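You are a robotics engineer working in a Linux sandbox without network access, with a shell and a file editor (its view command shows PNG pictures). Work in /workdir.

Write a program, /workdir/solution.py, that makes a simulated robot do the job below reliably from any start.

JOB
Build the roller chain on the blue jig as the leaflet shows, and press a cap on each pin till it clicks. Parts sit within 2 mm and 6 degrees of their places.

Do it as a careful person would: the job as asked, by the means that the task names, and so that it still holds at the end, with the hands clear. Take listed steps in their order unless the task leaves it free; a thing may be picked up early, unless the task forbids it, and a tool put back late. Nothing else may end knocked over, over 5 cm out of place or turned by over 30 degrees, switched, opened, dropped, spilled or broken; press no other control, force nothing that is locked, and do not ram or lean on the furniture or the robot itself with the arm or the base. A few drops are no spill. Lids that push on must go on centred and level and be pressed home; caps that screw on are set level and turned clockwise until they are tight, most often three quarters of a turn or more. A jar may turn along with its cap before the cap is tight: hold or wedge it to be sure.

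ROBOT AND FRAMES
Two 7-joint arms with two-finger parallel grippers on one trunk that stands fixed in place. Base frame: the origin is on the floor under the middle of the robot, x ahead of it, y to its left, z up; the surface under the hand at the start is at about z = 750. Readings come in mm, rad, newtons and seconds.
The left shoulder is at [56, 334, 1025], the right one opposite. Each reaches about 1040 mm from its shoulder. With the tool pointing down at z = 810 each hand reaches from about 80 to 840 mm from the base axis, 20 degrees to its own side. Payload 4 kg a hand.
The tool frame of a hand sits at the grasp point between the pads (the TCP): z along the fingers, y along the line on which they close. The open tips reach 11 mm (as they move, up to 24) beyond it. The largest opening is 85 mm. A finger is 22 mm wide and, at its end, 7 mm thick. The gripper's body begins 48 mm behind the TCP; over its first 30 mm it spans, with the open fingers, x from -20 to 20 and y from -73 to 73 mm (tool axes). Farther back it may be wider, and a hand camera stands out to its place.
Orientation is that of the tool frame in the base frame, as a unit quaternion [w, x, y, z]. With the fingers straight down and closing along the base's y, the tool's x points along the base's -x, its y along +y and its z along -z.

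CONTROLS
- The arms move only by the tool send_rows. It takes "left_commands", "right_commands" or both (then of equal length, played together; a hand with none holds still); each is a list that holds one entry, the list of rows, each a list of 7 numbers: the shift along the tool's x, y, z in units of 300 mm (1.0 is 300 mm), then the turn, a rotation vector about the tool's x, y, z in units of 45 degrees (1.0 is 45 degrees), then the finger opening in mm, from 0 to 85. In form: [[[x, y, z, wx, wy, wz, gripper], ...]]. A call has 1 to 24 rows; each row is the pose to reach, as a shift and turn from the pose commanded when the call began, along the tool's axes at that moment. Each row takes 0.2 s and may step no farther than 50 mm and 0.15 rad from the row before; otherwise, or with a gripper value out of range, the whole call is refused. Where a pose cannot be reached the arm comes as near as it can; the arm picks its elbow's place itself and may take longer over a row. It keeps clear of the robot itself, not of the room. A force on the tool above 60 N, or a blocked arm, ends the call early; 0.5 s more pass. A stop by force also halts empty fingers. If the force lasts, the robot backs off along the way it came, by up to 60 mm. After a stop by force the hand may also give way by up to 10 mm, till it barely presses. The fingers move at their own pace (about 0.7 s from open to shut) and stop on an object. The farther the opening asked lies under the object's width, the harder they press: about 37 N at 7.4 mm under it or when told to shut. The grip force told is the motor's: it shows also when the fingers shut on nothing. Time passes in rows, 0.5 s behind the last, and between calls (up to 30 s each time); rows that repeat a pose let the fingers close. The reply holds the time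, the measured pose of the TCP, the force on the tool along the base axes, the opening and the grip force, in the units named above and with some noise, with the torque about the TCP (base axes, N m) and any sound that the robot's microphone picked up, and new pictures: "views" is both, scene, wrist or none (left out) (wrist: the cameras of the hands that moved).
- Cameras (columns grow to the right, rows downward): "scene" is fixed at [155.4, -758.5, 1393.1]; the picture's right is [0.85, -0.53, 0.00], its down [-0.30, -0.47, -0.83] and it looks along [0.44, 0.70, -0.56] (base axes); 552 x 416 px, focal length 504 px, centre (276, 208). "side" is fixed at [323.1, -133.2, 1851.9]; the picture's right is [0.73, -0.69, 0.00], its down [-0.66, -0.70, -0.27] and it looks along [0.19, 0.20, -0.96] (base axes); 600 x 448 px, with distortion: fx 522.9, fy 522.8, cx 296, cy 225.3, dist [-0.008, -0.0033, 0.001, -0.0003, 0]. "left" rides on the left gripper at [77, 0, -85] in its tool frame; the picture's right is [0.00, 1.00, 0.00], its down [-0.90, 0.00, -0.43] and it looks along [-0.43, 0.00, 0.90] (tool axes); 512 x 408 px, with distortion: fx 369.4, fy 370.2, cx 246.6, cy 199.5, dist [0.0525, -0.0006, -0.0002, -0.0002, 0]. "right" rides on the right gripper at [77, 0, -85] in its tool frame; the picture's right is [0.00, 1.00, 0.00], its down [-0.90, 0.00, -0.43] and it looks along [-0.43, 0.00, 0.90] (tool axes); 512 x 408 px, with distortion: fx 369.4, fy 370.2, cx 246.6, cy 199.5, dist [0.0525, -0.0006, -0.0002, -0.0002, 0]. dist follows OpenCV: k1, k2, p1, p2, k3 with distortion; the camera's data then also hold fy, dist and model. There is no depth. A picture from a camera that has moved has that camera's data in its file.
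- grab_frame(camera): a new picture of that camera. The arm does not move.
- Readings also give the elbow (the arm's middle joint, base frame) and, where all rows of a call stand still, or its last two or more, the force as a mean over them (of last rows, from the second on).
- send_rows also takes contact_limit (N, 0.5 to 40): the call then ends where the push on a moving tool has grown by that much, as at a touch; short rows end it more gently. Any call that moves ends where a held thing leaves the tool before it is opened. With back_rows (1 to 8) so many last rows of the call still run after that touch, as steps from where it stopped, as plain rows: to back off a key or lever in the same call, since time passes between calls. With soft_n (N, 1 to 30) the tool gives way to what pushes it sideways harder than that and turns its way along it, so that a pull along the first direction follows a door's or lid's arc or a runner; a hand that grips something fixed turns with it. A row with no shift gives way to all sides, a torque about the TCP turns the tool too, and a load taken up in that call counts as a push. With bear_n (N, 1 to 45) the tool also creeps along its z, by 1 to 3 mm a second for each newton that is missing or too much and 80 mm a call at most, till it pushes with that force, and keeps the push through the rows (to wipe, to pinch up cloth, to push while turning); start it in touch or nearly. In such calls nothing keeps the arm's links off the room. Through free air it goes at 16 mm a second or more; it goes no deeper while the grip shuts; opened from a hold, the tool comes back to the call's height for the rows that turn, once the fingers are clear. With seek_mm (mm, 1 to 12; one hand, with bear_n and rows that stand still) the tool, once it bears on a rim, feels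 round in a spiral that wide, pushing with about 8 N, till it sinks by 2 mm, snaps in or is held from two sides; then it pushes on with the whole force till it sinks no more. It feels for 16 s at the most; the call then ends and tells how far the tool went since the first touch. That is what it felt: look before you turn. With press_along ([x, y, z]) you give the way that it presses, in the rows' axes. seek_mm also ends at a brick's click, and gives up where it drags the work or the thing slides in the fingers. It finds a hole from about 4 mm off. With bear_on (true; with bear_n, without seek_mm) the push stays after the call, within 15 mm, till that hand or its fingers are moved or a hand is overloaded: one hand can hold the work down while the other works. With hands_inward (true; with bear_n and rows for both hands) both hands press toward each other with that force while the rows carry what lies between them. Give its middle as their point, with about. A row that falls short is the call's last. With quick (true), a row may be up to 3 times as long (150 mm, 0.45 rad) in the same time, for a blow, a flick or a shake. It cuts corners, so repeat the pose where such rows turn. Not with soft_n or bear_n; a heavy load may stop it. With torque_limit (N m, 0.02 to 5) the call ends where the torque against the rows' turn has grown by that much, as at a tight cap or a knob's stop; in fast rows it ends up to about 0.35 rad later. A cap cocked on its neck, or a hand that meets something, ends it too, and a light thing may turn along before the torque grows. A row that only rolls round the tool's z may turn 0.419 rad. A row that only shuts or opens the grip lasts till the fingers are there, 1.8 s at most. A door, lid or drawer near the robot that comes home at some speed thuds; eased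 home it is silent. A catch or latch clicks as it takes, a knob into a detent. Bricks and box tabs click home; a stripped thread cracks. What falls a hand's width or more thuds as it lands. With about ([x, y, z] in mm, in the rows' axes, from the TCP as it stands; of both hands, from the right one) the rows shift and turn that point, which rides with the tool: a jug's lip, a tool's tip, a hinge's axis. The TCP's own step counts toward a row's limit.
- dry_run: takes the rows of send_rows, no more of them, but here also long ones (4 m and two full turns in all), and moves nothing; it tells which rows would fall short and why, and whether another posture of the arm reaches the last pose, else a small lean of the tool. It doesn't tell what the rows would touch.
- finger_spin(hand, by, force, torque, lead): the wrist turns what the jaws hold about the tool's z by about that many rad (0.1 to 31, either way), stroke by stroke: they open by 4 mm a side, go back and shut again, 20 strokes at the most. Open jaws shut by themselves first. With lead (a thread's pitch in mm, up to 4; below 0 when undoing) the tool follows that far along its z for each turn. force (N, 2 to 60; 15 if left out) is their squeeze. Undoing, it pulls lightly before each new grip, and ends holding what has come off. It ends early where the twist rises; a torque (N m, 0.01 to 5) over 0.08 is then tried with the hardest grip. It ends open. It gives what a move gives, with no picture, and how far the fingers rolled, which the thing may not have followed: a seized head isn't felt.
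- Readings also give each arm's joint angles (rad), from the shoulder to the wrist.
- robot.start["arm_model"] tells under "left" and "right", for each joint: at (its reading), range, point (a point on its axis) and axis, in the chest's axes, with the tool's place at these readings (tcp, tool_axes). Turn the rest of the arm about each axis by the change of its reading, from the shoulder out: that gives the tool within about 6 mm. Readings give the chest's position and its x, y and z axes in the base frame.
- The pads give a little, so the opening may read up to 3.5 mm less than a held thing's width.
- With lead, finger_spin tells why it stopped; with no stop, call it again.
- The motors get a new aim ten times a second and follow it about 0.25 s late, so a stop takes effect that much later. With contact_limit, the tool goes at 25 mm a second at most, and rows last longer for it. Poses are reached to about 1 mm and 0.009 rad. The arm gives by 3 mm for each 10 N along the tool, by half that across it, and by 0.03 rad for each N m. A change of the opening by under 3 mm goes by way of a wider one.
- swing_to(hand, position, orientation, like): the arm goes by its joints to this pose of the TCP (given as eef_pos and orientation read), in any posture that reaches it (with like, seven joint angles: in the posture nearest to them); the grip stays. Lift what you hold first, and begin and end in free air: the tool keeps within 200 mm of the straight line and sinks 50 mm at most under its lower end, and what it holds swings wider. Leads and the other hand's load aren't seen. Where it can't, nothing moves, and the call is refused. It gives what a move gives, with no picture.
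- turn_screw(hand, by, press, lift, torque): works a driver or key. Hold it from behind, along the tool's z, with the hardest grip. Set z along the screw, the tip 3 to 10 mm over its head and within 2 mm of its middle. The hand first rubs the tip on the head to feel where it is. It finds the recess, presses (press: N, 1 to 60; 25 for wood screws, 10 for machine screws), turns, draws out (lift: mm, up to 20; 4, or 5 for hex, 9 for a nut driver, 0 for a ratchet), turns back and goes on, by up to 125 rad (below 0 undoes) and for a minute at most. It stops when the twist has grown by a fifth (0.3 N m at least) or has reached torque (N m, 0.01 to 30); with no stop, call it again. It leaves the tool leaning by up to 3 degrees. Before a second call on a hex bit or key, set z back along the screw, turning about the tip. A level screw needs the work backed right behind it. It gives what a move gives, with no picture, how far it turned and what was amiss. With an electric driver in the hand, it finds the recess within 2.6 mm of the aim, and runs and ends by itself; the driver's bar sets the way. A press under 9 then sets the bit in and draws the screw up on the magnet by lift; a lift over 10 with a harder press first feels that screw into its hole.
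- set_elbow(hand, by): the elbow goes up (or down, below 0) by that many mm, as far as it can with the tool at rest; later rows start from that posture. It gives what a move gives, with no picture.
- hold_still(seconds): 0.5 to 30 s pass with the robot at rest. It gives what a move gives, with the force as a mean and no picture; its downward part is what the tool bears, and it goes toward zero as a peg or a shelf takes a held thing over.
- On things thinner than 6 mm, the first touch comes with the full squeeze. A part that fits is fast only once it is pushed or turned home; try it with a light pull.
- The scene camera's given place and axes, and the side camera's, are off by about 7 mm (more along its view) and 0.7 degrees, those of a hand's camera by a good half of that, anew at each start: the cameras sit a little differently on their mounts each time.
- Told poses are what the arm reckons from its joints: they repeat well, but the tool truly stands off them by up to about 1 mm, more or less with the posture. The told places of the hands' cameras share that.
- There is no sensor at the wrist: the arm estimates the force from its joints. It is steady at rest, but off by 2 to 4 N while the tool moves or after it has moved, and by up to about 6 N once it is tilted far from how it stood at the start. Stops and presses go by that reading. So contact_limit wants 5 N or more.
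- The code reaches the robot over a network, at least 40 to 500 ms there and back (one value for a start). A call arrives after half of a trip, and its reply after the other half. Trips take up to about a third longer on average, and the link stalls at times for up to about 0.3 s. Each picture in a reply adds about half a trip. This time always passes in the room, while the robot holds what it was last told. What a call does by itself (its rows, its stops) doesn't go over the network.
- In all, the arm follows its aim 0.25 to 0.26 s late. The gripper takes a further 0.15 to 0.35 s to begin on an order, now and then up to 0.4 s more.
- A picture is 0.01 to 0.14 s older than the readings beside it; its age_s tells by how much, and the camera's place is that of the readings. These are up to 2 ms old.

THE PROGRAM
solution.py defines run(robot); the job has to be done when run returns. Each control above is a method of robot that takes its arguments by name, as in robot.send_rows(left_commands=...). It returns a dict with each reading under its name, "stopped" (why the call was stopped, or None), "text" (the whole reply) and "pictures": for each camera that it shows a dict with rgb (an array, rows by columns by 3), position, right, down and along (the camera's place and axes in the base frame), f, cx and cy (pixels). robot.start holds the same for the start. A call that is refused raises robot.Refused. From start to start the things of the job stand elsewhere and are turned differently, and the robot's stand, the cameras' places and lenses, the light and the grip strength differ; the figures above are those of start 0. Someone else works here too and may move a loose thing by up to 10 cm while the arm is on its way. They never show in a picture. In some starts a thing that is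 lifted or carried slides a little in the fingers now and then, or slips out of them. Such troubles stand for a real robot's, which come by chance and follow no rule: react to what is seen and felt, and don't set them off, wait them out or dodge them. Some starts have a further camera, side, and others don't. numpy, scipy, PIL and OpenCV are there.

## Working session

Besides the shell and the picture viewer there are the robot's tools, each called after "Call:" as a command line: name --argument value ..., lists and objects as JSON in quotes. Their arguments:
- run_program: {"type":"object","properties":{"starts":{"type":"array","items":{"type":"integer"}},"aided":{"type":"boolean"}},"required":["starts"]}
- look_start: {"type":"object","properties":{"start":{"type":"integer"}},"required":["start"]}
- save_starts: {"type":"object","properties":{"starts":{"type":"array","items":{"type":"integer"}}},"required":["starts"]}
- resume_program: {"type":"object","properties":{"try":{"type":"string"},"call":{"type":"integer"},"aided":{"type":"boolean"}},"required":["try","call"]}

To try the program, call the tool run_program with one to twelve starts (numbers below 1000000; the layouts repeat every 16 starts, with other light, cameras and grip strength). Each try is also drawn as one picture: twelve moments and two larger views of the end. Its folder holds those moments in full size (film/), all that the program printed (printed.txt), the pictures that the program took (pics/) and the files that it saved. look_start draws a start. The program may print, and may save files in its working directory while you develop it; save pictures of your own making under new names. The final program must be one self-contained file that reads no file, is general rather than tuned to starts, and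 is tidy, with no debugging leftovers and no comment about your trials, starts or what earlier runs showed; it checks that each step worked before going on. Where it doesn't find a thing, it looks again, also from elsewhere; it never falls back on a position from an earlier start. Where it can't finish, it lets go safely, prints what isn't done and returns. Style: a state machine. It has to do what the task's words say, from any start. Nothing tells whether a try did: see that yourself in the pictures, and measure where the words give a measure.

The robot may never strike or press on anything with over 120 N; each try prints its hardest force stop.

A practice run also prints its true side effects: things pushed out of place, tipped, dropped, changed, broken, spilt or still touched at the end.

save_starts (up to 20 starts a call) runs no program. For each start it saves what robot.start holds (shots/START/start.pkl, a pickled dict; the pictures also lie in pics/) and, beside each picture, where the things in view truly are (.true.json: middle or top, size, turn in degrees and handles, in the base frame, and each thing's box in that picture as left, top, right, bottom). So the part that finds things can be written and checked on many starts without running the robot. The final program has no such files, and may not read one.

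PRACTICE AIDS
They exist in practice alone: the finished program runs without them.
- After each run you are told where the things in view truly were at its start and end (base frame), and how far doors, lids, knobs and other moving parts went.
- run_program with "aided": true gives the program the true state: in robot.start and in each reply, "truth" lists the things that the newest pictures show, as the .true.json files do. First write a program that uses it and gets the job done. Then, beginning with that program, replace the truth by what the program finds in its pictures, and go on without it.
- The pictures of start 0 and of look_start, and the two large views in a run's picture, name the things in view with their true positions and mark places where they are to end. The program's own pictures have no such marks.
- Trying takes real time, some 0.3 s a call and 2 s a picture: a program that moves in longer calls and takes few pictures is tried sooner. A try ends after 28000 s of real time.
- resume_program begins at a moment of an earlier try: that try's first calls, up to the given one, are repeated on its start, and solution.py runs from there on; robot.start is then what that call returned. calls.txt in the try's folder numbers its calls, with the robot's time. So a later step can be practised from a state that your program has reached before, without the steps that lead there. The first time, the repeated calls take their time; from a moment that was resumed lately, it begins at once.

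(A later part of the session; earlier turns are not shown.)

View /workdir/pics/a.png

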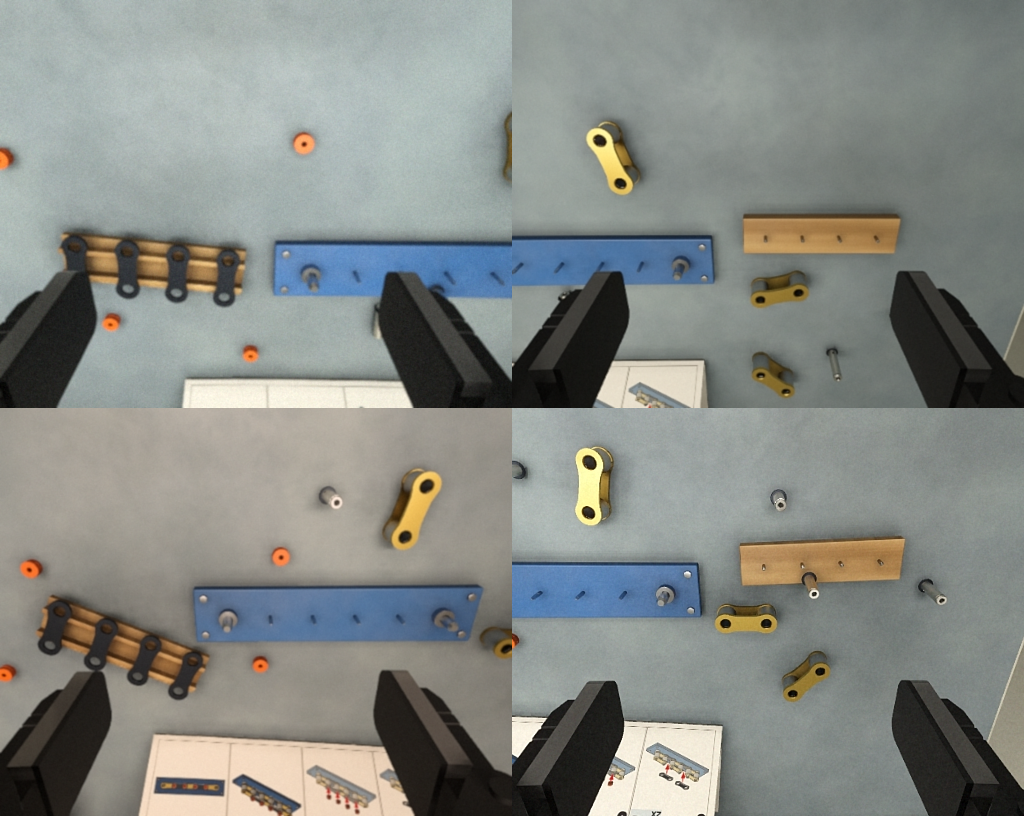

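```bash
mkdir -p /workdir/dev; cd /workdir; cat > dev/base0.py <<'E'
import numpy as np, pickle, time
from scipy.spatial.transform import Rotation as Rot
DOWN=np.array([[-1.,0,0],[0,1,0],[0,0,-1]])
def Rz(a): return Rot.from_rotvec([0,0,a]).as_matrix()
def Ry(a): return Rot.from_rotvec([0,a,0]).as_matrix()
def Rx(a): return Rot.from_rotvec([a,0,0]).as_matrix()
def q2R(q): return Rot.from_quat([q[1],q[2],q[3],q[0]]).as_matrix()
class Rob:
    def __init__(s,robot):
        s.r=robot; s.last=robot.start; s.grip={'left':85.,'right':85.}; s.n=0
    def pose(s,h): return np.array(s.last[h+'_eef_pos'],float), q2R(s.last[h+'_orientation'])
    def rows(s,h,p,R,g,step=45,rstep=0.14,hold=0):
        p0,R0=s.pose(h)
        d=R0.T@(np.array(p,float)-p0); w=Rot.from_matrix(R0.T@R).as_rotvec()
        n=max(1,int(np.ceil(max(np.linalg.norm(d)/step,np.linalg.norm(w)/rstep))))
        rows=[list(map(float,[*(d*k/n/300),*(w*k/n/(np.pi/4)),g])) for k in range(1,n+1)]
        return rows+[rows[-1]]*hold
    def move(s,h,p,R=None,g=None,step=45,hold=0,say=True,**kw):
        if R is None: R=s.pose(h)[1]
        if g is not None: s.grip[h]=g
        while True:
            rows=s.rows(h,p,R,s.grip[h],step,hold=hold)
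            s.last=s.r.send_rows(**{h+'_commands':[rows[:24]]},**kw)
            if len(rows)<=24 or s.last['stopped']: break
        if say: s.say(h,p,R)
        return s.last
    def say(s,h,p=None,R=None):
        L=s.last; q,Q=s.pose(h)
        e='' if p is None else f" err {np.round(q-p,2)} {np.round(Rot.from_matrix(Q@R.T).as_rotvec(),4)}"
        print(f"t={L['t']} {h} {q}{e} F {L[h+'_contact_force']} T {L[h+'_torque']} op {L[h+'_opening']} gf {L[h+'_finger_force']} stop {L['stopped']}")
    def snap(s,cam,name=None):
        r=s.r.grab_frame(camera=cam)
        d=dict(r['pictures'][cam]); 
        for h in('left','right'): d[h+'_pose']=s.pose(h); d[h+'_opening']=s.last[h+'_opening']
        d['truth']=r.get('truth')
        pickle.dump(d,open(f'{s.n:03d}_{name or cam}.pkl','wb')); s.n+=1
        return r
E
cat dev/base0.py > solution.py; cat >> solution.py <<'E'
def run(robot):
    r=Rob(robot)
    print(robot.start.keys()); print(robot.start.get('truth'))
    h='right'
    r.move('left',[400,450,1100],DOWN)
    r.move(h,[720,-100,1030],Ry(-0.6)@DOWN)
    x=r.snap(h,'leaf'); print(x['text']); print(x.keys())
    r.move(h,[770,-150,1000],Ry(-0.5)@DOWN); r.snap(h,'leaf')
    r.move(h,[770,-20,1000],Ry(-0.5)@DOWN); r.snap(h,'leaf')
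    r.move(h,[770,60,1000],Ry(-0.5)@DOWN); r.snap(h,'leaf')
    r.move(h,[600,0,950],DOWN); r.snap(h,'jig')
    r.move(h,[600,0,870],DOWN); r.snap(h,'jig')
    r.move(h,[600,-90,840],DOWN); r.snap(h,'jig')
    r.move(h,[600,-90,840],DOWN); r.move(h,[600,-90,840],DOWN)
    r.move(h,[650,-250,830],DOWN); r.snap(h,'plates')
    r.move(h,[529,-300,820],DOWN); r.snap(h,'cap')
    r.move(h,[529,-300,775],DOWN); r.snap(h,'cap')
    r.move(h,[529,-300,880],DOWN)
    r.move(h,[736,-174,880],DOWN); r.move(h,[736,-174,820],DOWN); r.snap(h,'link')
    r.move(h,[736,-174,880],DOWN)
    r.move(h,[774,9,880],DOWN); r.move(h,[774,9,830],DOWN); r.snap(h,'pin')
    r.move(h,[774,9,900],DOWN)
    r.move(h,[450,-150,1000],DOWN)
    print(r.last['text'])
E
```

```text
(no output)
```

Call:
run_program --starts '[0]' --aided true

```text
start 0: the program ran to its end; ended at 39 s after 33 calls; force stops 0; side effects: none; picture: runs/003_start0/film.png
truly, at the start (base frame, mm): chain pin middle [544.0, 379.0, 774.0], turned -107.0 degrees; outer plate middle [637.0, -195.0, 770.0], turned 10.0 degrees; chain pin middle [797.0, 142.0, 774.0], turned 79.0 degrees; outer plate middle [647.0, -248.0, 770.0], turned 10.0 degrees; chain pin middle [717.0, 266.0, 774.0], turned 118.0 degrees; outer plate middle [657.0, -301.0, 770.0], turned 10.0 degrees; chain pin middle [774.0, 9.0, 774.0], turned -17.0 degrees; outer plate middle [666.0, -354.0, 770.0], turned 10.0 degrees; roller link middle [425.0, 152.0, 765.0], turned 74.0 degrees; roller link middle [749.0, 76.0, 765.0], turned -99.0 degrees; roller link middle [736.0, -174.0, 765.0], turned 78.0 degrees; retaining cap middle [720.0, 218.0, 755.0], turned 159.0 degrees; retaining cap middle [724.0, 162.0, 755.0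], turned -104.0 degrees; retaining cap middle [593.0, -445.0, 755.0], turned 119.0 degrees; retaining cap middle [529.0, -300.0, 755.0], turned -139.0 degrees; pin stand middle [600.0, 310.0, 763.0], turned -90.0 degrees
truly, at the end (base frame, mm): chain pin middle [544.0, 379.0, 774.0], turned -107.0 degrees; outer plate middle [637.0, -195.0, 770.0], turned 10.0 degrees; chain pin middle [797.0, 142.0, 774.0], turned 79.0 degrees; outer plate middle [647.0, -248.0, 770.0], turned 10.0 degrees; chain pin middle [717.0, 266.0, 774.0], turned 118.0 degrees; outer plate middle [657.0, -301.0, 770.0], turned 10.0 degrees; chain pin middle [774.0, 9.0, 774.0], turned -17.0 degrees; outer plate middle [666.0, -354.0, 770.0], turned 10.0 degrees; roller link middle [425.0, 152.0, 765.0], turned 74.0 degrees; roller link middle [749.0, 76.0, 765.0], turned -99.0 degrees; roller link middle [736.0, -174.0, 765.0], turned 78.0 degrees; retaining cap middle [720.0, 218.0, 755.0], turned 159.0 degrees; retaining cap middle [724.0, 162.0, 755.0], turned -104.0 degrees; retaining cap middle [593.0, -445.0, 755.0], turned 119.0 degrees; retaining cap middle [529.0, -300.0, 755.0], turned -139.0 degrees; plate rest middle [652.0, -275.0, 759.0], turned -80.0 degrees
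.002 -0.006] F [-0.3, 1.3, -0.4] T [-0.15, 0.03, 0.04] op 85.2 gf 0.0 stop None
t=20.2 right [ 650.1 -250.2  829. ] err [ 0.1 -0.2 -1. ] [0.006 0.002 0.004] F [-0.4, 0.1, 1.9] T [0.07, -0.07, 0.11] op 85.2 gf 0.1 stop None
t=22.4 right [ 528.  -300.4  820.3] err [-1.  -0.4  0.3] [-0.002  0.     0.   ] F [0.3, -0.9, 0.7] T [0.06, 0.08, 0.07] op 85.2 gf 0.0 stop None
t=24.1 right [ 529.3 -299.   774.9] err [ 0.3  1.  -0.1] [-0.002  0.004  0.002] F [-0.7, -0.6, 0.4] T [0.16, -0.18, 0.08] op 85.2 gf 0.0 stop None
t=26.0 right [ 528.9 -300.5  880.9] err [-0.1 -0.5  0.9] [-0.004 -0.006 -0.008] F [-0.2, 0.1, 0.2] T [-0.06, -0.02, 0.01] op 85.2 gf 0.2 stop None
t=28.2 right [ 735.4 -172.3  878.7] err [-0.6  1.7 -1.3] [0.002 0.008 0.002] F [-1.0, 1.4, -0.2] T [-0.23, -0.15, 0.18] op 85.2 gf 0.1 stop None
t=29.5 right [ 736.4 -175.   820.7] err [ 0.4 -1.   0.7] [ 0.002 -0.006  0.004] F [0.8, -0.1, 1.7] T [-0.04, -0.03, 0.19] op 85.2 gf 0.0 stop None
t=31.2 right [ 735.8 -173.3  880.5] err [-0.2  0.7  0.5] [-0.002 -0.004  0.002] F [-1.3, 0.1, 0.6] T [0.0, -0.34, 0.12] op 85.2 gf 0.1 stop None
t=32.9 right [ 745.6 -120.6  879.4] err [ -28.4 -129.6   -0.6] [ 0.    -0.002 -0.006] F [-1.2, -0.6, 0.6] T [0.09, -0.26, 0.12] op 85.2 gf 0.0 stop None
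t=34.2 right [ 746.6 -111.1  875.1] err [ -27.4 -120.1   45.1] [ 0.002 -0.012 -0.004] F [-1.5, 1.3, 1.4] T [-0.13, -0.17, 0.18] op 85.2 gf 0.1 stop None
t=35.9 right [ 746.3 -106.   875.7] err [ -27.7 -115.   -24.3] [ 0.004 -0.014 -0.006] F [-0.6, -1.4, -0.3] T [0.21, -0.14, 0.16] op 85.2 gf 0.1 stop None
t=39.2 right [ 449.9 -151.7 1000.5] err [-0.1 -1.7  0.5] [-0.002 -0.006  0.004] F [-0.5, -0.9, -0.5] T [0.18, -0.1, 0.01] op 85.2 gf 0.0 stop None
t: 39.2
left_eef_pos: [400.2, 449.8, 1100.0]
left_orientation: [0.001, -0.001, 1.0, -0.001]
left_contact_force: [-1.7, -0.1, -1.0]
left_torque: [-0.05, -0.11, 0.08]
left_opening: 85.2
left_finger_force: 0.1
left_joint angles: [-1.328, 0.552, -1.634, 1.536, 0.552, 1.632, 2.862]
left_elbow: [99.9, 541.9, 1386.0]
right_eef_pos: [449.9, -151.7, 1000.5]
right_orientation: [0.003, -0.002, 1.0, -0.001]
right_contact_force: [-0.5, -0.9, -0.5]
right_torque: [0.18, -0.1, 0.01]
right_opening: 85.2
right_finger_force: 0.0
right_joint angles: [0.017, 0.386, -0.581, 1.599, 0.227, 1.22, 2.501]
right_elbow: [215.0, -334.0, 1416.1]
right joints allow a turn about the tool's z of: [6.283, -1.396]
chest position: [0.1, 0.0, 1025.0]
chest axes: [[1.0, -0.0001, 0.0], [0.0001, 1.0, 0.0], [0.0, 0.0, 1.0]]
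```

```bash
cd /workdir/runs/003_start0; ls . pics; cut -c1-260 printed.txt | head -70; cat calls.txt | head -20
```

```text
.:
000_leaf.pkl
001_leaf.pkl
002_leaf.pkl
003_leaf.pkl
004_jig.pkl
005_jig.pkl
006_jig.pkl
007_plates.pkl
008_cap.pkl
009_cap.pkl
010_link.pkl
011_pin.pkl
calls.txt
film
film.png
pics
printed.txt
solution.py

pics:
000_left.json
000_left.png
000_right.json
000_right.png
000_scene.json
000_scene.png
000_side.json
000_side.png
003_right.json
003_right.png
006_right.json
006_right.png
008_right.json
008_right.png
010_right.json
010_right.png
013_right.json
013_right.png
015_right.json
015_right.png
017_right.json
017_right.png
022_right.json
022_right.png
024_right.json
024_right.png
027_right.json
027_right.png
032_right.json
032_right.png
037_right.json
037_right.png
dict_keys(['stopped', 'text', 't', 'left_eef_pos', 'left_orientation', 'left_contact_force', 'left_torque', 'left_opening', 'left_finger_force', 'left_joint angles', 'left_elbow', 'right_eef_pos', 'right_orientation', 'right_contact_force', 'right_torque', 'ri
[{'name': 'chain pin', 'centre': [544.0, 379.0, 774.0], 'size': [18.0, 18.0, 48.0], 'yaw': -107.0, 'tilt': 0, 'foot_top_z': [750.0, 798.0]}, {'name': 'outer plate', 'centre': [637.0, -195.0, 770.0], 'size': [76.0, 25.0, 4.0], 'yaw': 10.0, 'tilt': 0, 'foot_top_
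t=1.5 left [ 400.4  450.1 1099.8] err [ 0.4  0.1 -0.2] [-0.004 -0.006  0.   ] F [0.4, 0.3, -0.2] T [-0.12, 0.11, 0.05] op 85.2 gf 0.1 stop None
t=3.8 right [ 719.7  -99.8 1030.5] err [-0.3  0.2  0.5] [-0.0006  0.0052  0.0019] F [1.4, -0.9, -1.0] T [0.32, -0.13, 0.12] op 85.2 gf 0.1 stop None
taken
dict_keys(['stopped', 'text', 'taken', 'truth', 'pictures'])
t=5.6 right [ 770.1 -149.8  999.9] err [ 0.1  0.2 -0.1] [ 0.0029 -0.0055 -0.0034] F [1.1, -0.9, -1.1] T [0.38, 0.06, 0.03] op 85.2 gf 0.0 stop None
t=7.5 right [770.9 -21.1 999.1] err [ 0.9 -1.1 -0.9] [-0.0048 -0.0011 -0.0054] F [0.3, -1.1, -2.1] T [0.33, -0.15, 0.07] op 85.2 gf 0.1 stop None
t=9.5 right [ 768.8   61.  1000.2] err [-1.2  1.   0.2] [0.0063 0.0047 0.0078] F [-0.8, -1.6, -1.5] T [0.27, -0.35, 0.13] op 85.2 gf 0.1 stop None
t=12.2 right [ 6.000e+02 -6.000e-01  9.506e+02] err [ 0.  -0.6  0.6] [-0.004 -0.006  0.002] F [0.3, -1.1, 1.4] T [0.25, 0.0, 0.19] op 85.2 gf 0.0 stop None
t=13.9 right [6.001e+02 4.000e-01 8.708e+02] err [0.1 0.4 0.8] [ 0.     0.004 -0.008] F [0.3, -0.1, 1.1] T [0.03, -0.02, 0.11] op 85.2 gf 0.1 stop None
t=16.0 right [600.5 -90.2 839.2] err [ 0.5 -0.2 -0.8] [0.006 0.002 0.004] F [0.4, -0.8, 1.6] T [0.2, -0.1, 0.08] op 85.2 gf 0.1 stop None
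t=17.5 right [599.5 -89.5 840. ] err [-0.5  0.5  0. ] [ 0.    -0.004  0.004] F [-0.5, -0.7, -1.1] T [0.13, -0.04, 0.0] op 85.2 gf 0.0 stop None
t=18.6 right [600.7 -89.8 839.9] err [ 0.7  0.2 -0.1] [-0.006 -0.002 -0.006] F [-0.3, 1.3, -0.4] T [-0.15, 0.03, 0.04] op 85.2 gf 0.0 stop None
t=20.2 right [ 650.1 -250.2  829. ] err [ 0.1 -0.2 -1. ] [0.006 0.002 0.004] F [-0.4, 0.1, 1.9] T [0.07, -0.07, 0.11] op 85.2 gf 0.1 stop None
t=22.4 right [ 528.  -300.4  820.3] err [-1.  -0.4  0.3] [-0.002  0.     0.   ] F [0.3, -0.9, 0.7] T [0.06, 0.08, 0.07] op 85.2 gf 0.0 stop None
t=24.1 right [ 529.3 -299.   774.9] err [ 0.3  1.  -0.1] [-0.002  0.004  0.002] F [-0.7, -0.6, 0.4] T [0.16, -0.18, 0.08] op 85.2 gf 0.0 stop None
t=26.0 right [ 528.9 -300.5  880.9] err [-0.1 -0.5  0.9] [-0.004 -0.006 -0.008] F [-0.2, 0.1, 0.2] T [-0.06, -0.02, 0.01] op 85.2 gf 0.2 stop None
t=28.2 right [ 735.4 -172.3  878.7] err [-0.6  1.7 -1.3] [0.002 0.008 0.002] F [-1.0, 1.4, -0.2] T [-0.23, -0.15, 0.18] op 85.2 gf 0.1 stop None
t=29.5 right [ 736.4 -175.   820.7] err [ 0.4 -1.   0.7] [ 0.002 -0.006  0.004] F [0.8, -0.1, 1.7] T [-0.04, -0.03, 0.19] op 85.2 gf 0.0 stop None
t=31.2 right [ 735.8 -173.3  880.5] err [-0.2  0.7  0.5] [-0.002 -0.004  0.002] F [-1.3, 0.1, 0.6] T [0.0, -0.34, 0.12] op 85.2 gf 0.1 stop None
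t=32.9 right [ 745.6 -120.6  879.4] err [ -28.4 -129.6   -0.6] [ 0.    -0.002 -0.006] F [-1.2, -0.6, 0.6] T [0.09, -0.26, 0.12] op 85.2 gf 0.0 stop None
t=34.2 right [ 746.6 -111.1  875.1] err [ -27.4 -120.1   45.1] [ 0.002 -0.012 -0.004] F [-1.5, 1.3, 1.4] T [-0.13, -0.17, 0.18] op 85.2 gf 0.1 stop None
t=35.9 right [ 746.3 -106.   875.7] err [ -27.7 -115.   -24.3] [ 0.004 -0.014 -0.006] F [-0.6, -1.4, -0.3] T [0.21, -0.14, 0.16] op 85.2 gf 0.1 stop None
t=39.2 right [ 449.9 -151.7 1000.5] err [-0.1 -1.7  0.5] [-0.002 -0.006  0.004] F [-0.5, -0.9, -0.5] T [0.18, -0.1, 0.01] op 85.2 gf 0.0 stop None
t: 39.2
left_eef_pos: [400.2, 449.8, 1100.0]
left_orientation: [0.001, -0.001, 1.0, -0.001]
left_contact_force: [-1.7, -0.1, -1.0]
left_torque: [-0.05, -0.11, 0.08]
left_opening: 85.2
left_finger_force: 0.1
left_joint angles: [-1.328, 0.552, -1.634, 1.536, 0.552, 1.632, 2.862]
left_elbow: [99.9, 541.9, 1386.0]
right_eef_pos: [449.9, -151.7, 1000.5]
right_orientation: [0.003, -0.002, 1.0, -0.001]
right_contact_force: [-0.5, -0.9, -0.5]
right_torque: [0.18, -0.1, 0.01]
right_opening: 85.2
right_finger_force: 0.0
right_joint angles: [0.017, 0.386, -0.581, 1.599, 0.227, 1.22, 2.501]
right_elbow: [215.0, -334.0, 1416.1]
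right joints allow a turn about the tool's z of: [6.283, -1.396]
chest position: [0.1, 0.0, 1025.0]
chest axes: [[1.0, -0.0001, 0.0], [0.0001, 1.0, 0.0], [0.0, 0.0, 1.0]]
1 1.5 s send_rows
2 3.8 s send_rows
3 4.2 s grab_frame
4 5.6 s send_rows
5 5.9 s grab_frame
6 7.5 s send_rows
7 7.9 s grab_frame
8 9.5 s send_rows
9 9.9 s grab_frame
10 12.2 s send_rows
11 12.5 s grab_frame
12 13.9 s send_rows
13 14.2 s grab_frame
14 16.0 s send_rows
15 16.3 s grab_frame
16 17.5 s send_rows
17 18.6 s send_rows
18 20.2 s send_rows
19 20.6 s grab_frame
20 22.4 s send_rows
```

```bash
cd /workdir; cat > dev/mont.py <<'E'
import sys,pickle
from PIL import Image
import numpy as np
def load(f):
    if f.endswith('.pkl'): return Image.fromarray(pickle.load(open(f,'rb'))['rgb'])
    return Image.open(f).convert('RGB')
out=sys.argv[1]; cols=int(sys.argv[2]); sc=float(sys.argv[3]); rot=False
fs=sys.argv[4:]
if fs[0]=='rot': rot=True; fs=fs[1:]
ims=[load(f) for f in fs]
if rot: ims=[i.rotate(180) for i in ims]
ims=[i.resize((int(i.width*sc),int(i.height*sc)),Image.BICUBIC) for i in ims]
w=max(i.width for i in ims);h=max(i.height for i in ims)
W=Image.new('RGB',(w*cols,h*((len(ims)+cols-1)//cols)))
for k,i in enumerate(ims): W.paste(i,((k%cols)*w,(k//cols)*h))
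W.save(out)
E
R=runs/003_start0; python3 dev/mont.py pics/a.png 2 1.6 rot $R/00[0-3]*.pkl;  python3 dev/mont.py pics/b.png 2 1.6 $R/00[4-7]*.pkl; python3 dev/mont.py pics/c.png 2 1.6 $R/008*.pkl $R/009*.pkl $R/01*.pkl
```

```text
(no output)
```

View /workdir/pics/a.png

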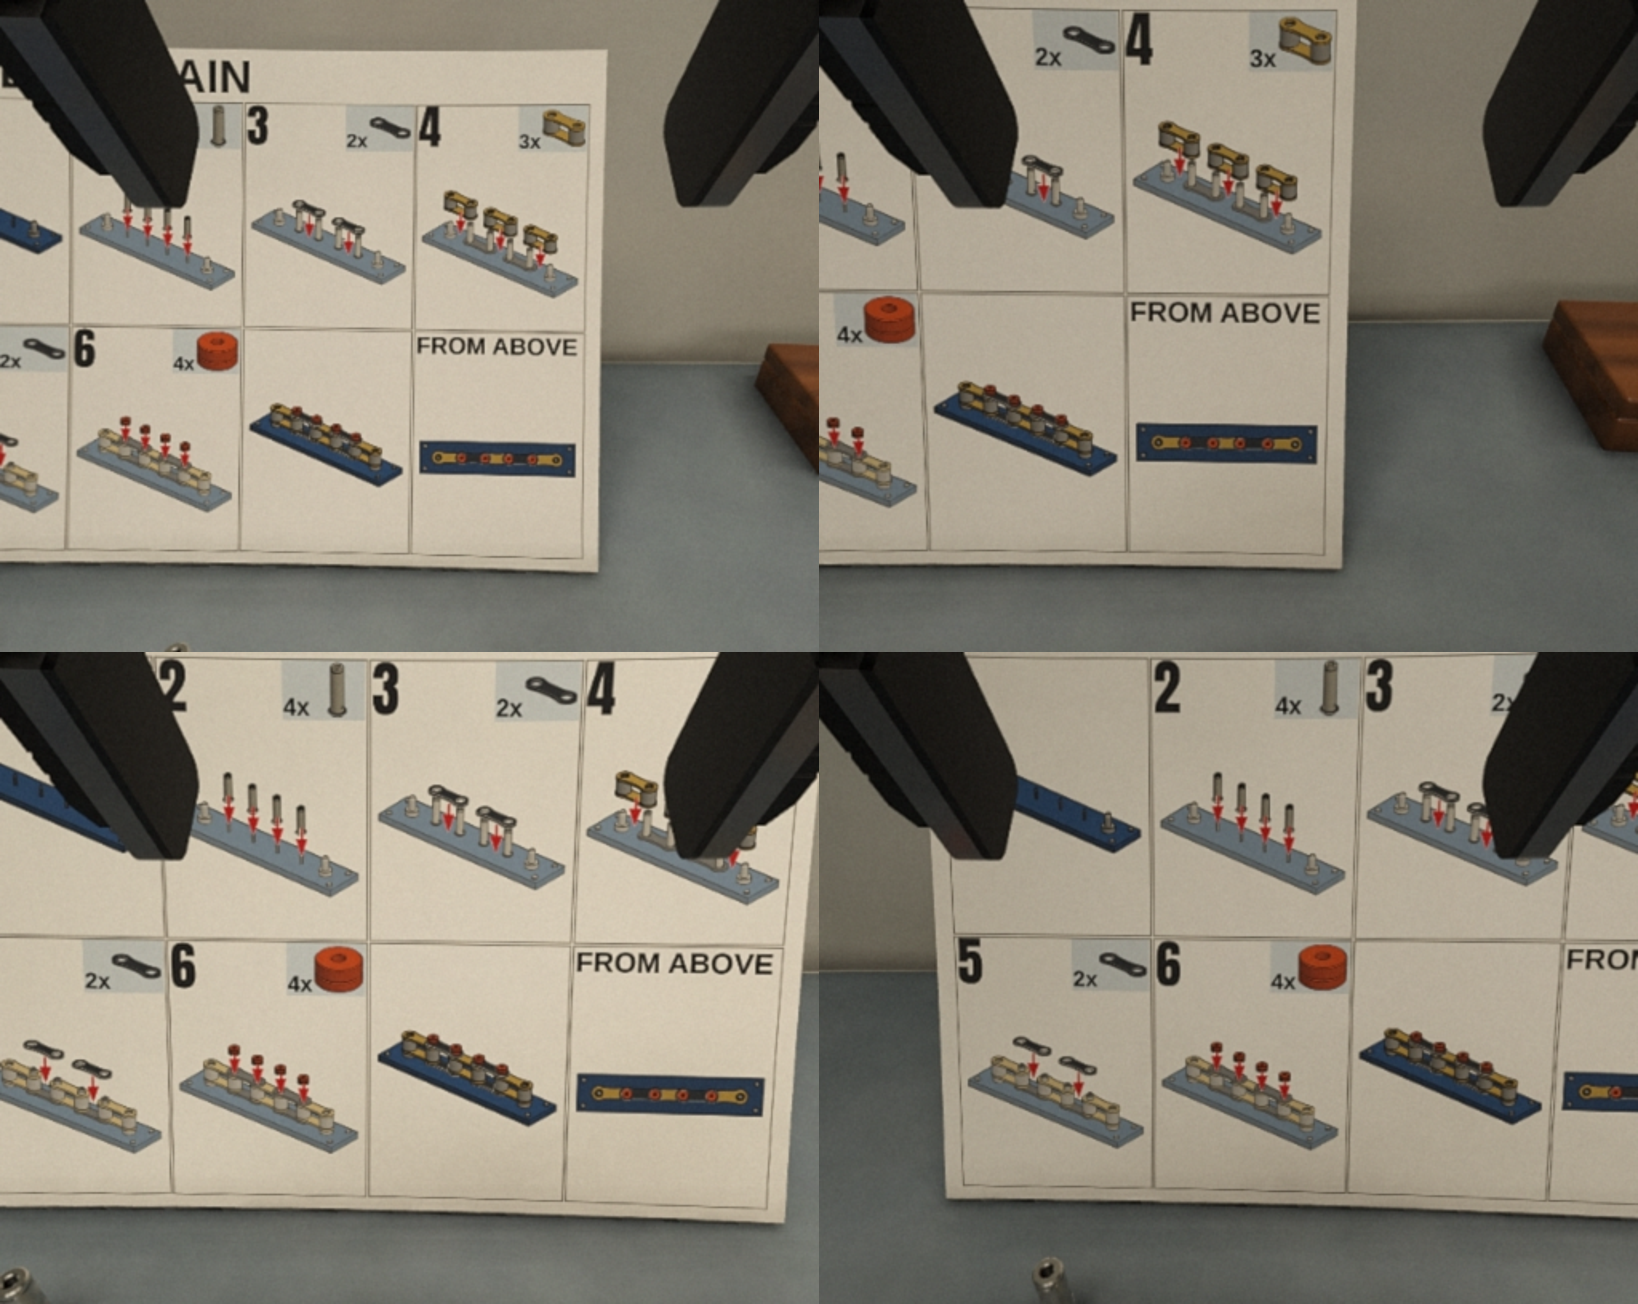

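View /workdir/pics/b.png

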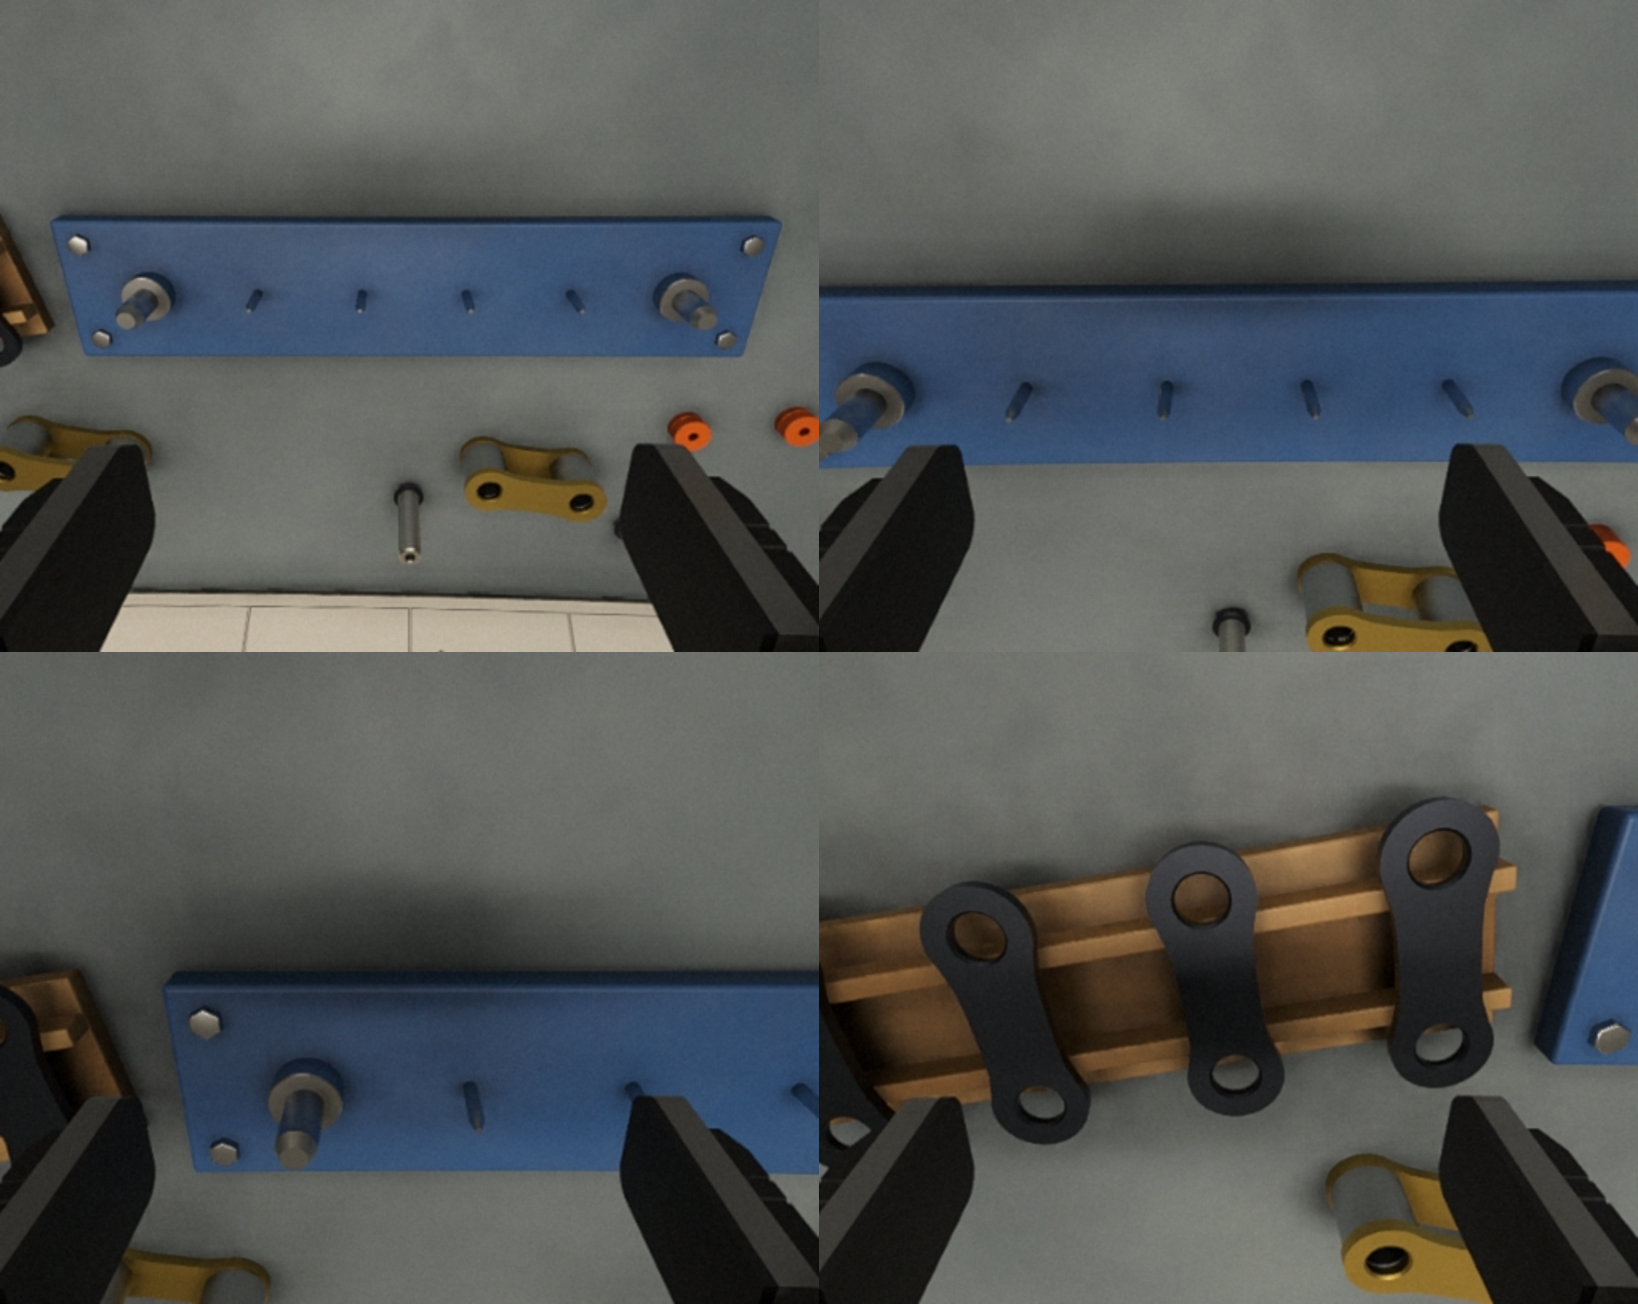

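View /workdir/pics/c.png

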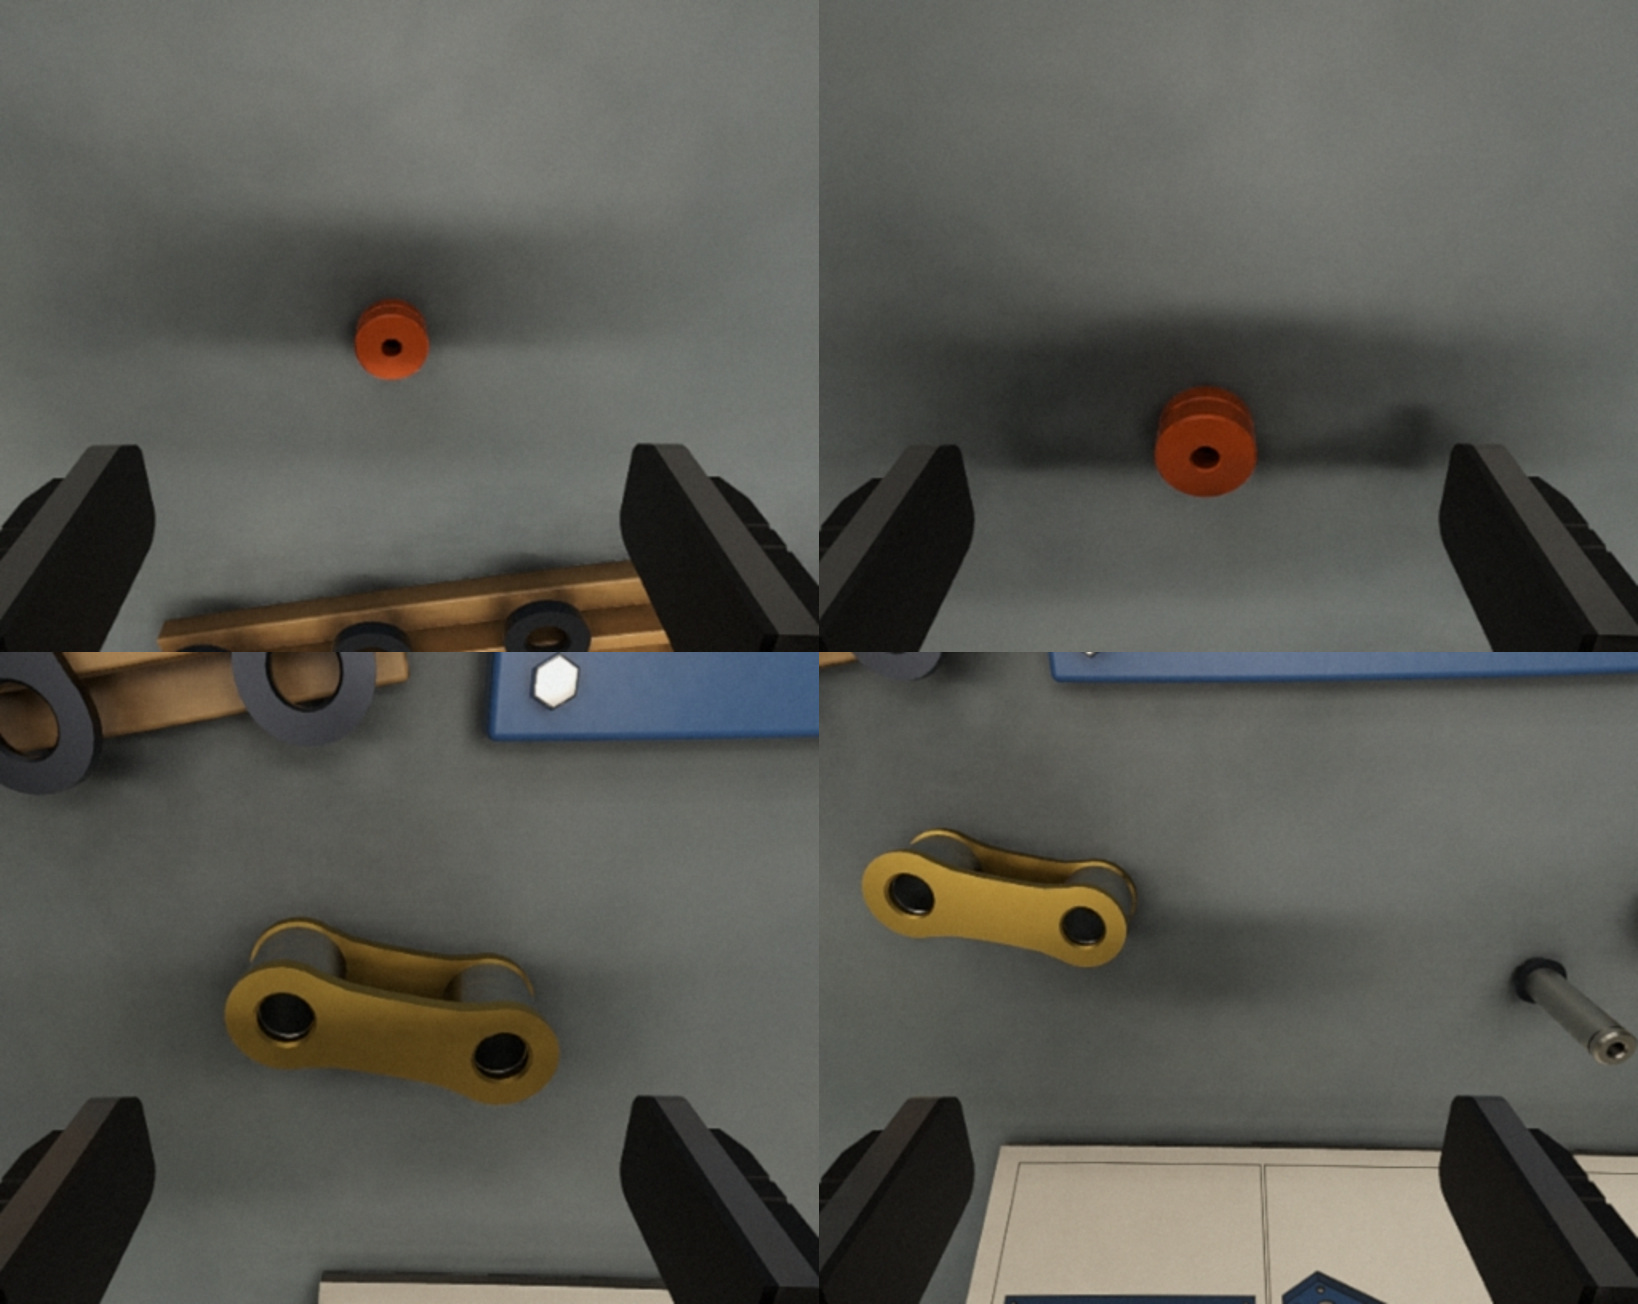

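```bash
cd /workdir; cat > dev/base0.py <<'E'
import numpy as np, pickle, time
from scipy.spatial.transform import Rotation as Rot
np.set_printoptions(suppress=True,precision=4,linewidth=200)
DOWN=np.array([[-1.,0,0],[0,1,0],[0,0,-1]])
def Rz(a): return Rot.from_rotvec([0,0,a]).as_matrix()
def Ry(a): return Rot.from_rotvec([0,a,0]).as_matrix()
def Rx(a): return Rot.from_rotvec([a,0,0]).as_matrix()
def q2R(q): return Rot.from_quat([q[1],q[2],q[3],q[0]]).as_matrix()
def tool(yaw=0,lean=0): return Rz(np.radians(yaw))@Ry(-np.radians(lean))@DOWN
class Rob:
    def __init__(s,robot):
        s.r=robot; s.last=robot.start; s.grip={h:min(85.,robot.start[h+'_opening']) for h in('left','right')}; s.n=0
        s.cmd={h:s.pose(h) for h in('left','right')}
    def pose(s,h): return np.array(s.last[h+'_eef_pos'],float), q2R(s.last[h+'_orientation'])
    def move(s,h,p=None,R=None,g=None,step=45,hold=0,say=True,**kw):
        if p is None: p=s.cmd[h][0]
        if R is None: R=s.cmd[h][1]
        p=np.array(p,float)
        if g is not None: s.grip[h]=g
        while True:
            p0,R0=s.cmd[h]
            d=R0.T@(p-p0); w=Rot.from_matrix(R0.T@R).as_rotvec()
            n=max(1,int(np.ceil(max(np.linalg.norm(d)/step,np.linalg.norm(w)/0.14))))
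            ks=(list(range(1,n+1))+[n]*hold)[:24]
            rows=[list(map(float,[*(d*k/n/300),*(w*k/n/(np.pi/4)),s.grip[h]])) for k in ks]
            s.last=s.r.send_rows(**{h+'_commands':[rows]},**kw)
            s.cmd[h]=(p0+R0@d*ks[-1]/n,R0@Rot.from_rotvec(w*ks[-1]/n).as_matrix())
            if s.last['stopped']: s.cmd[h]=s.pose(h); break
            if n<=24: break
        if say: s.say(h,p,R)
        return s.last
    def say(s,h,p=None,R=None):
        L=s.last; q,Q=s.pose(h)
        e='' if p is None else f" err {np.round(q-p,2)} {np.round(Rot.from_matrix(Q@R.T).as_rotvec(),3)}"
        extra=[l for l in L['text'].split('\n') if not l.startswith(('t:','left_','right_','chest','left joints','right joints','truth'))]
        print(f"t={L['t']} {h} {q}{e} F {L[h+'_contact_force']} op {L[h+'_opening']} gf {L[h+'_finger_force']} stop {L['stopped']} {extra or ''}")
    def snap(s,cam,name=None):
        r=s.r.grab_frame(camera=cam)
        d=dict(r['pictures'][cam]); 
        for h in('left','right'): d[h+'_pose']=s.pose(h); d[h+'_opening']=s.last[h+'_opening']
        d['truth']=r.get('truth'); d['cam']=cam
        pickle.dump(d,open(f'{s.n:03d}_{name or cam}.pkl','wb')); s.n+=1
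        return r
E
cat dev/base0.py > solution.py; cat >> solution.py <<'E'
def run(robot):
    r=Rob(robot)
    h='right'
    r.move('left',[400,450,1100],DOWN)
    P=np.array([600.,-90,860])
    r.move(h,P,DOWN)
    for i in range(3): r.move(h,P)
    r.last=robot.hold_still(seconds=1); r.say(h,P,DOWN)
    for i in range(4): P=P+[0.2,0,0]; r.move(h,P)
    for i in range(4): P=P+[-0.2,0,0]; r.move(h,P)
    for i in range(4): P=P+[0,0.5,0]; r.move(h,P)
    for i in range(4): P=P+[0,0,-2]; r.move(h,P)
    for i in range(3): P=P+[0,0,10]; r.move(h,P,hold=3)
    for i in range(3): P=P+[0,0,-10]; r.move(h,P,step=1)
    for i in range(2): P=P+[0,0,-5]; r.move(h,P,contact_limit=10)
    print(robot.dry_run(right_commands=[[[0,0.5,0,0,0,0,85],[-0.7,0.5,0,0,0,0,85]]])['text'])
    for p,yaw,lean in [([600,-100,830],0,0),([600,-100,830],45,0),([600,-100,830],80,0),([600,-100,830],-45,0),([600,-100,830],-80,0),([600,-100,830],0,25),([600,-100,830],0,-20),([600,-60,900],0,0),([600,-40,900],60,0),([600,-40,900],-60,0),([640,0,880],0,25),([600,50,830],40,20)]:
        r.move(h,p,tool(yaw,lean)); r.snap(h,'jig')
    for g in (60,40,20,10,0):
        r.move(h,g=g,hold=4); r.snap(h,'fing')
    r.move(h,[520,-150,950],tool(0,0),g=85)
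    r.snap('scene'); 
    r.move('left',[480,150,880],tool(-90,60)); r.snap('left')
    r.move(h,[520,-150,950],tool(90,0),g=12,hold=4); r.snap('left')
    r.move(h,[520,-150,950],tool(0,0),g=12,hold=4); r.snap('left')
E
```

```text
(no output)
```

Call:
run_program --starts '[0]' --aided true

```text
start 0: the program ran to its end; ended at 107 s after 73 calls; force stops 0; side effects: none; picture: runs/004_start0/film.png
truly, at the start (base frame, mm): chain pin middle [544.0, 379.0, 774.0], turned -107.0 degrees; outer plate middle [637.0, -195.0, 770.0], turned 10.0 degrees; chain pin middle [797.0, 142.0, 774.0], turned 79.0 degrees; outer plate middle [647.0, -248.0, 770.0], turned 10.0 degrees; chain pin middle [717.0, 266.0, 774.0], turned 118.0 degrees; outer plate middle [657.0, -301.0, 770.0], turned 10.0 degrees; chain pin middle [774.0, 9.0, 774.0], turned -17.0 degrees; outer plate middle [666.0, -354.0, 770.0], turned 10.0 degrees; roller link middle [425.0, 152.0, 765.0], turned 74.0 degrees; roller link middle [749.0, 76.0, 765.0], turned -99.0 degrees; roller link middle [736.0, -174.0, 765.0], turned 78.0 degrees; retaining cap middle [720.0, 218.0, 755.0], turned 159.0 degrees; retaining cap middle [724.0, 162.0, 755.0], turned -104.0 degrees; retaining cap middle [593.0, -445.0, 755.0], turned 119.0 degrees; retaining cap middle [529.0, -300.0, 755.0], turned -139.0 degrees; pin stand middle [600.0, 310.0, 763.0], turned -90.0 degrees
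truly, at the end (base frame, mm): chain pin middle [544.0, 379.0, 774.0], turned -107.0 degrees; outer plate middle [637.0, -195.0, 770.0], turned 10.0 degrees; chain pin middle [797.0, 142.0, 774.0], turned 79.0 degrees; outer plate middle [647.0, -248.0, 770.0], turned 10.0 degrees; chain pin middle [717.0, 266.0, 774.0], turned 118.0 degrees; outer plate middle [657.0, -301.0, 770.0], turned 10.0 degrees; chain pin middle [774.0, 9.0, 774.0], turned -17.0 degrees; outer plate middle [666.0, -354.0, 770.0], turned 10.0 degrees; roller link middle [425.0, 152.0, 765.0], turned 74.0 degrees; roller link middle [749.0, 76.0, 765.0], turned -99.0 degrees; roller link middle [736.0, -174.0, 765.0], turned 78.0 degrees; retaining cap middle [720.0, 218.0, 755.0], turned 159.0 degrees; retaining cap middle [724.0, 162.0, 755.0], turned -104.0 degrees; retaining cap middle [593.0, -445.0, 755.0], turned 119.0 degrees; retaining cap middle [529.0, -300.0, 755.0], turned -139.0 degrees; pin stand middle [600.0, 310.0, 763.0], turned -90.0 degrees
r as the arm can: row 3 (row 3: joint 7 at its end (1 is at the shoulder); short by 0.0 mm and 0.087 rad)']
t=51.8 right [600.3 -99.6 829.8] err [ 0.3  0.4 -0.2] [-0.001  0.003 -0.327] F [0.7, 0.2, 1.1] op 85.2 gf 0.1 stop None 
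t=54.1 right [600.4 -99.9 829.7] err [ 0.4  0.1 -0.3] [-0.     0.003 -0.336] F [-1.3, -0.6, 0.8] op 85.2 gf 0.0 stop None 
t=57.7 right [ 600.  -100.4  829.5] err [ 0.  -0.4 -0.5] [-0.004 -0.001 -0.326] F [2.2, 0.2, -1.5] op 85.2 gf 0.1 stop None 
t=60.4 right [600.5 -99.3 829.9] err [ 0.5  0.7 -0.1] [ 0.003  0.004 -0.329] F [-1.3, 0.3, 2.1] op 85.2 gf 0.0 stop None 
t=62.3 right [613.3 -62.4 900. ] err [13.3 -2.4  0. ] [ 0.     0.    -0.334] F [-1.5, -0.6, 0.1] op 85.2 gf 0.0 stop None 
t=65.2 right [619.9 -43.4 899.7] err [19.9 -3.4 -0.3] [ 0.002  0.004 -0.325] F [0.2, -0.3, 0.9] op 85.2 gf 0.1 stop None 
t=69.6 right [619.9 -43.2 899.7] err [19.9 -3.2 -0.3] [-0.001  0.003 -0.334] F [-0.7, -0.3, 0.5] op 85.2 gf 0.0 stop None 
t=72.8 right [670.3 -18.2 880.4] err [ 30.3 -18.2   0.4] [-0.001 -0.003 -0.329] F [-1.0, -0.4, -1.0] op 85.2 gf 0.0 stop None 
t=75.4 right [648.8  42.5 830.1] err [48.8 -7.5  0.1] [ 0.    -0.001 -0.326] F [-0.6, 0.2, -0.1] op 85.2 gf 0.1 stop None 
t=78.4 right [648.8  42.1 830.3] err [48.8 -7.9  0.3] [ 0.001 -0.002 -0.33 ] F [-0.2, 0.1, -0.2] op 60.4 gf 0.0 stop None 
t=81.3 right [648.8  42.1 830.3] err [48.8 -7.9  0.3] [ 0.001 -0.002 -0.33 ] F [0.1, -0.1, -0.3] op 40.5 gf 0.1 stop None 
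t=84.2 right [648.8  42.1 830.3] err [48.8 -7.9  0.3] [ 0.001 -0.002 -0.33 ] F [0.0, -0.2, -0.6] op 20.4 gf 0.1 stop None 
t=87.0 right [648.8  42.1 830.3] err [48.8 -7.9  0.3] [ 0.001 -0.002 -0.33 ] F [0.5, -0.6, -0.9] op 10.4 gf 0.0 stop None 
t=89.7 right [648.8  42.1 830.3] err [48.8 -7.9  0.3] [ 0.001 -0.002 -0.33 ] F [-0.2, -0.9, -1.0] op 0.0 gf 28.0 stop None 
t=92.2 right [ 507.7 -121.3  950.1] err [-12.3  28.7   0.1] [ 0.006 -0.002 -0.33 ] F [0.9, -0.5, 0.8] op 84.8 gf 0.1 stop None 
t=96.9 left [462.9 208.3 923.7] err [-17.1  58.3  43.7] [0.16  0.16  0.283] F [-1.4, -1.3, -0.4] op 85.2 gf 0.1 stop None ['left hand out of reach, approached as far as the arm can: row 12 (row 12: joint 6, 7 at its end (1 is at the shoulder); short by 21.0 mm and 0.105 rad)']
t=101.4 right [ 508.4 -121.2  950.3] err [-11.6  28.8   0.3] [ 0.001  0.001 -0.331] F [-0.3, -0.3, -0.3] op 11.6 gf 0.1 stop None 
t=106.0 right [ 508.8 -121.4  950.1] err [-11.2  28.6   0.1] [-0.004  0.    -0.33 ] F [-0.2, -0.5, 0.0] op 11.6 gf 0.1 stop None
```

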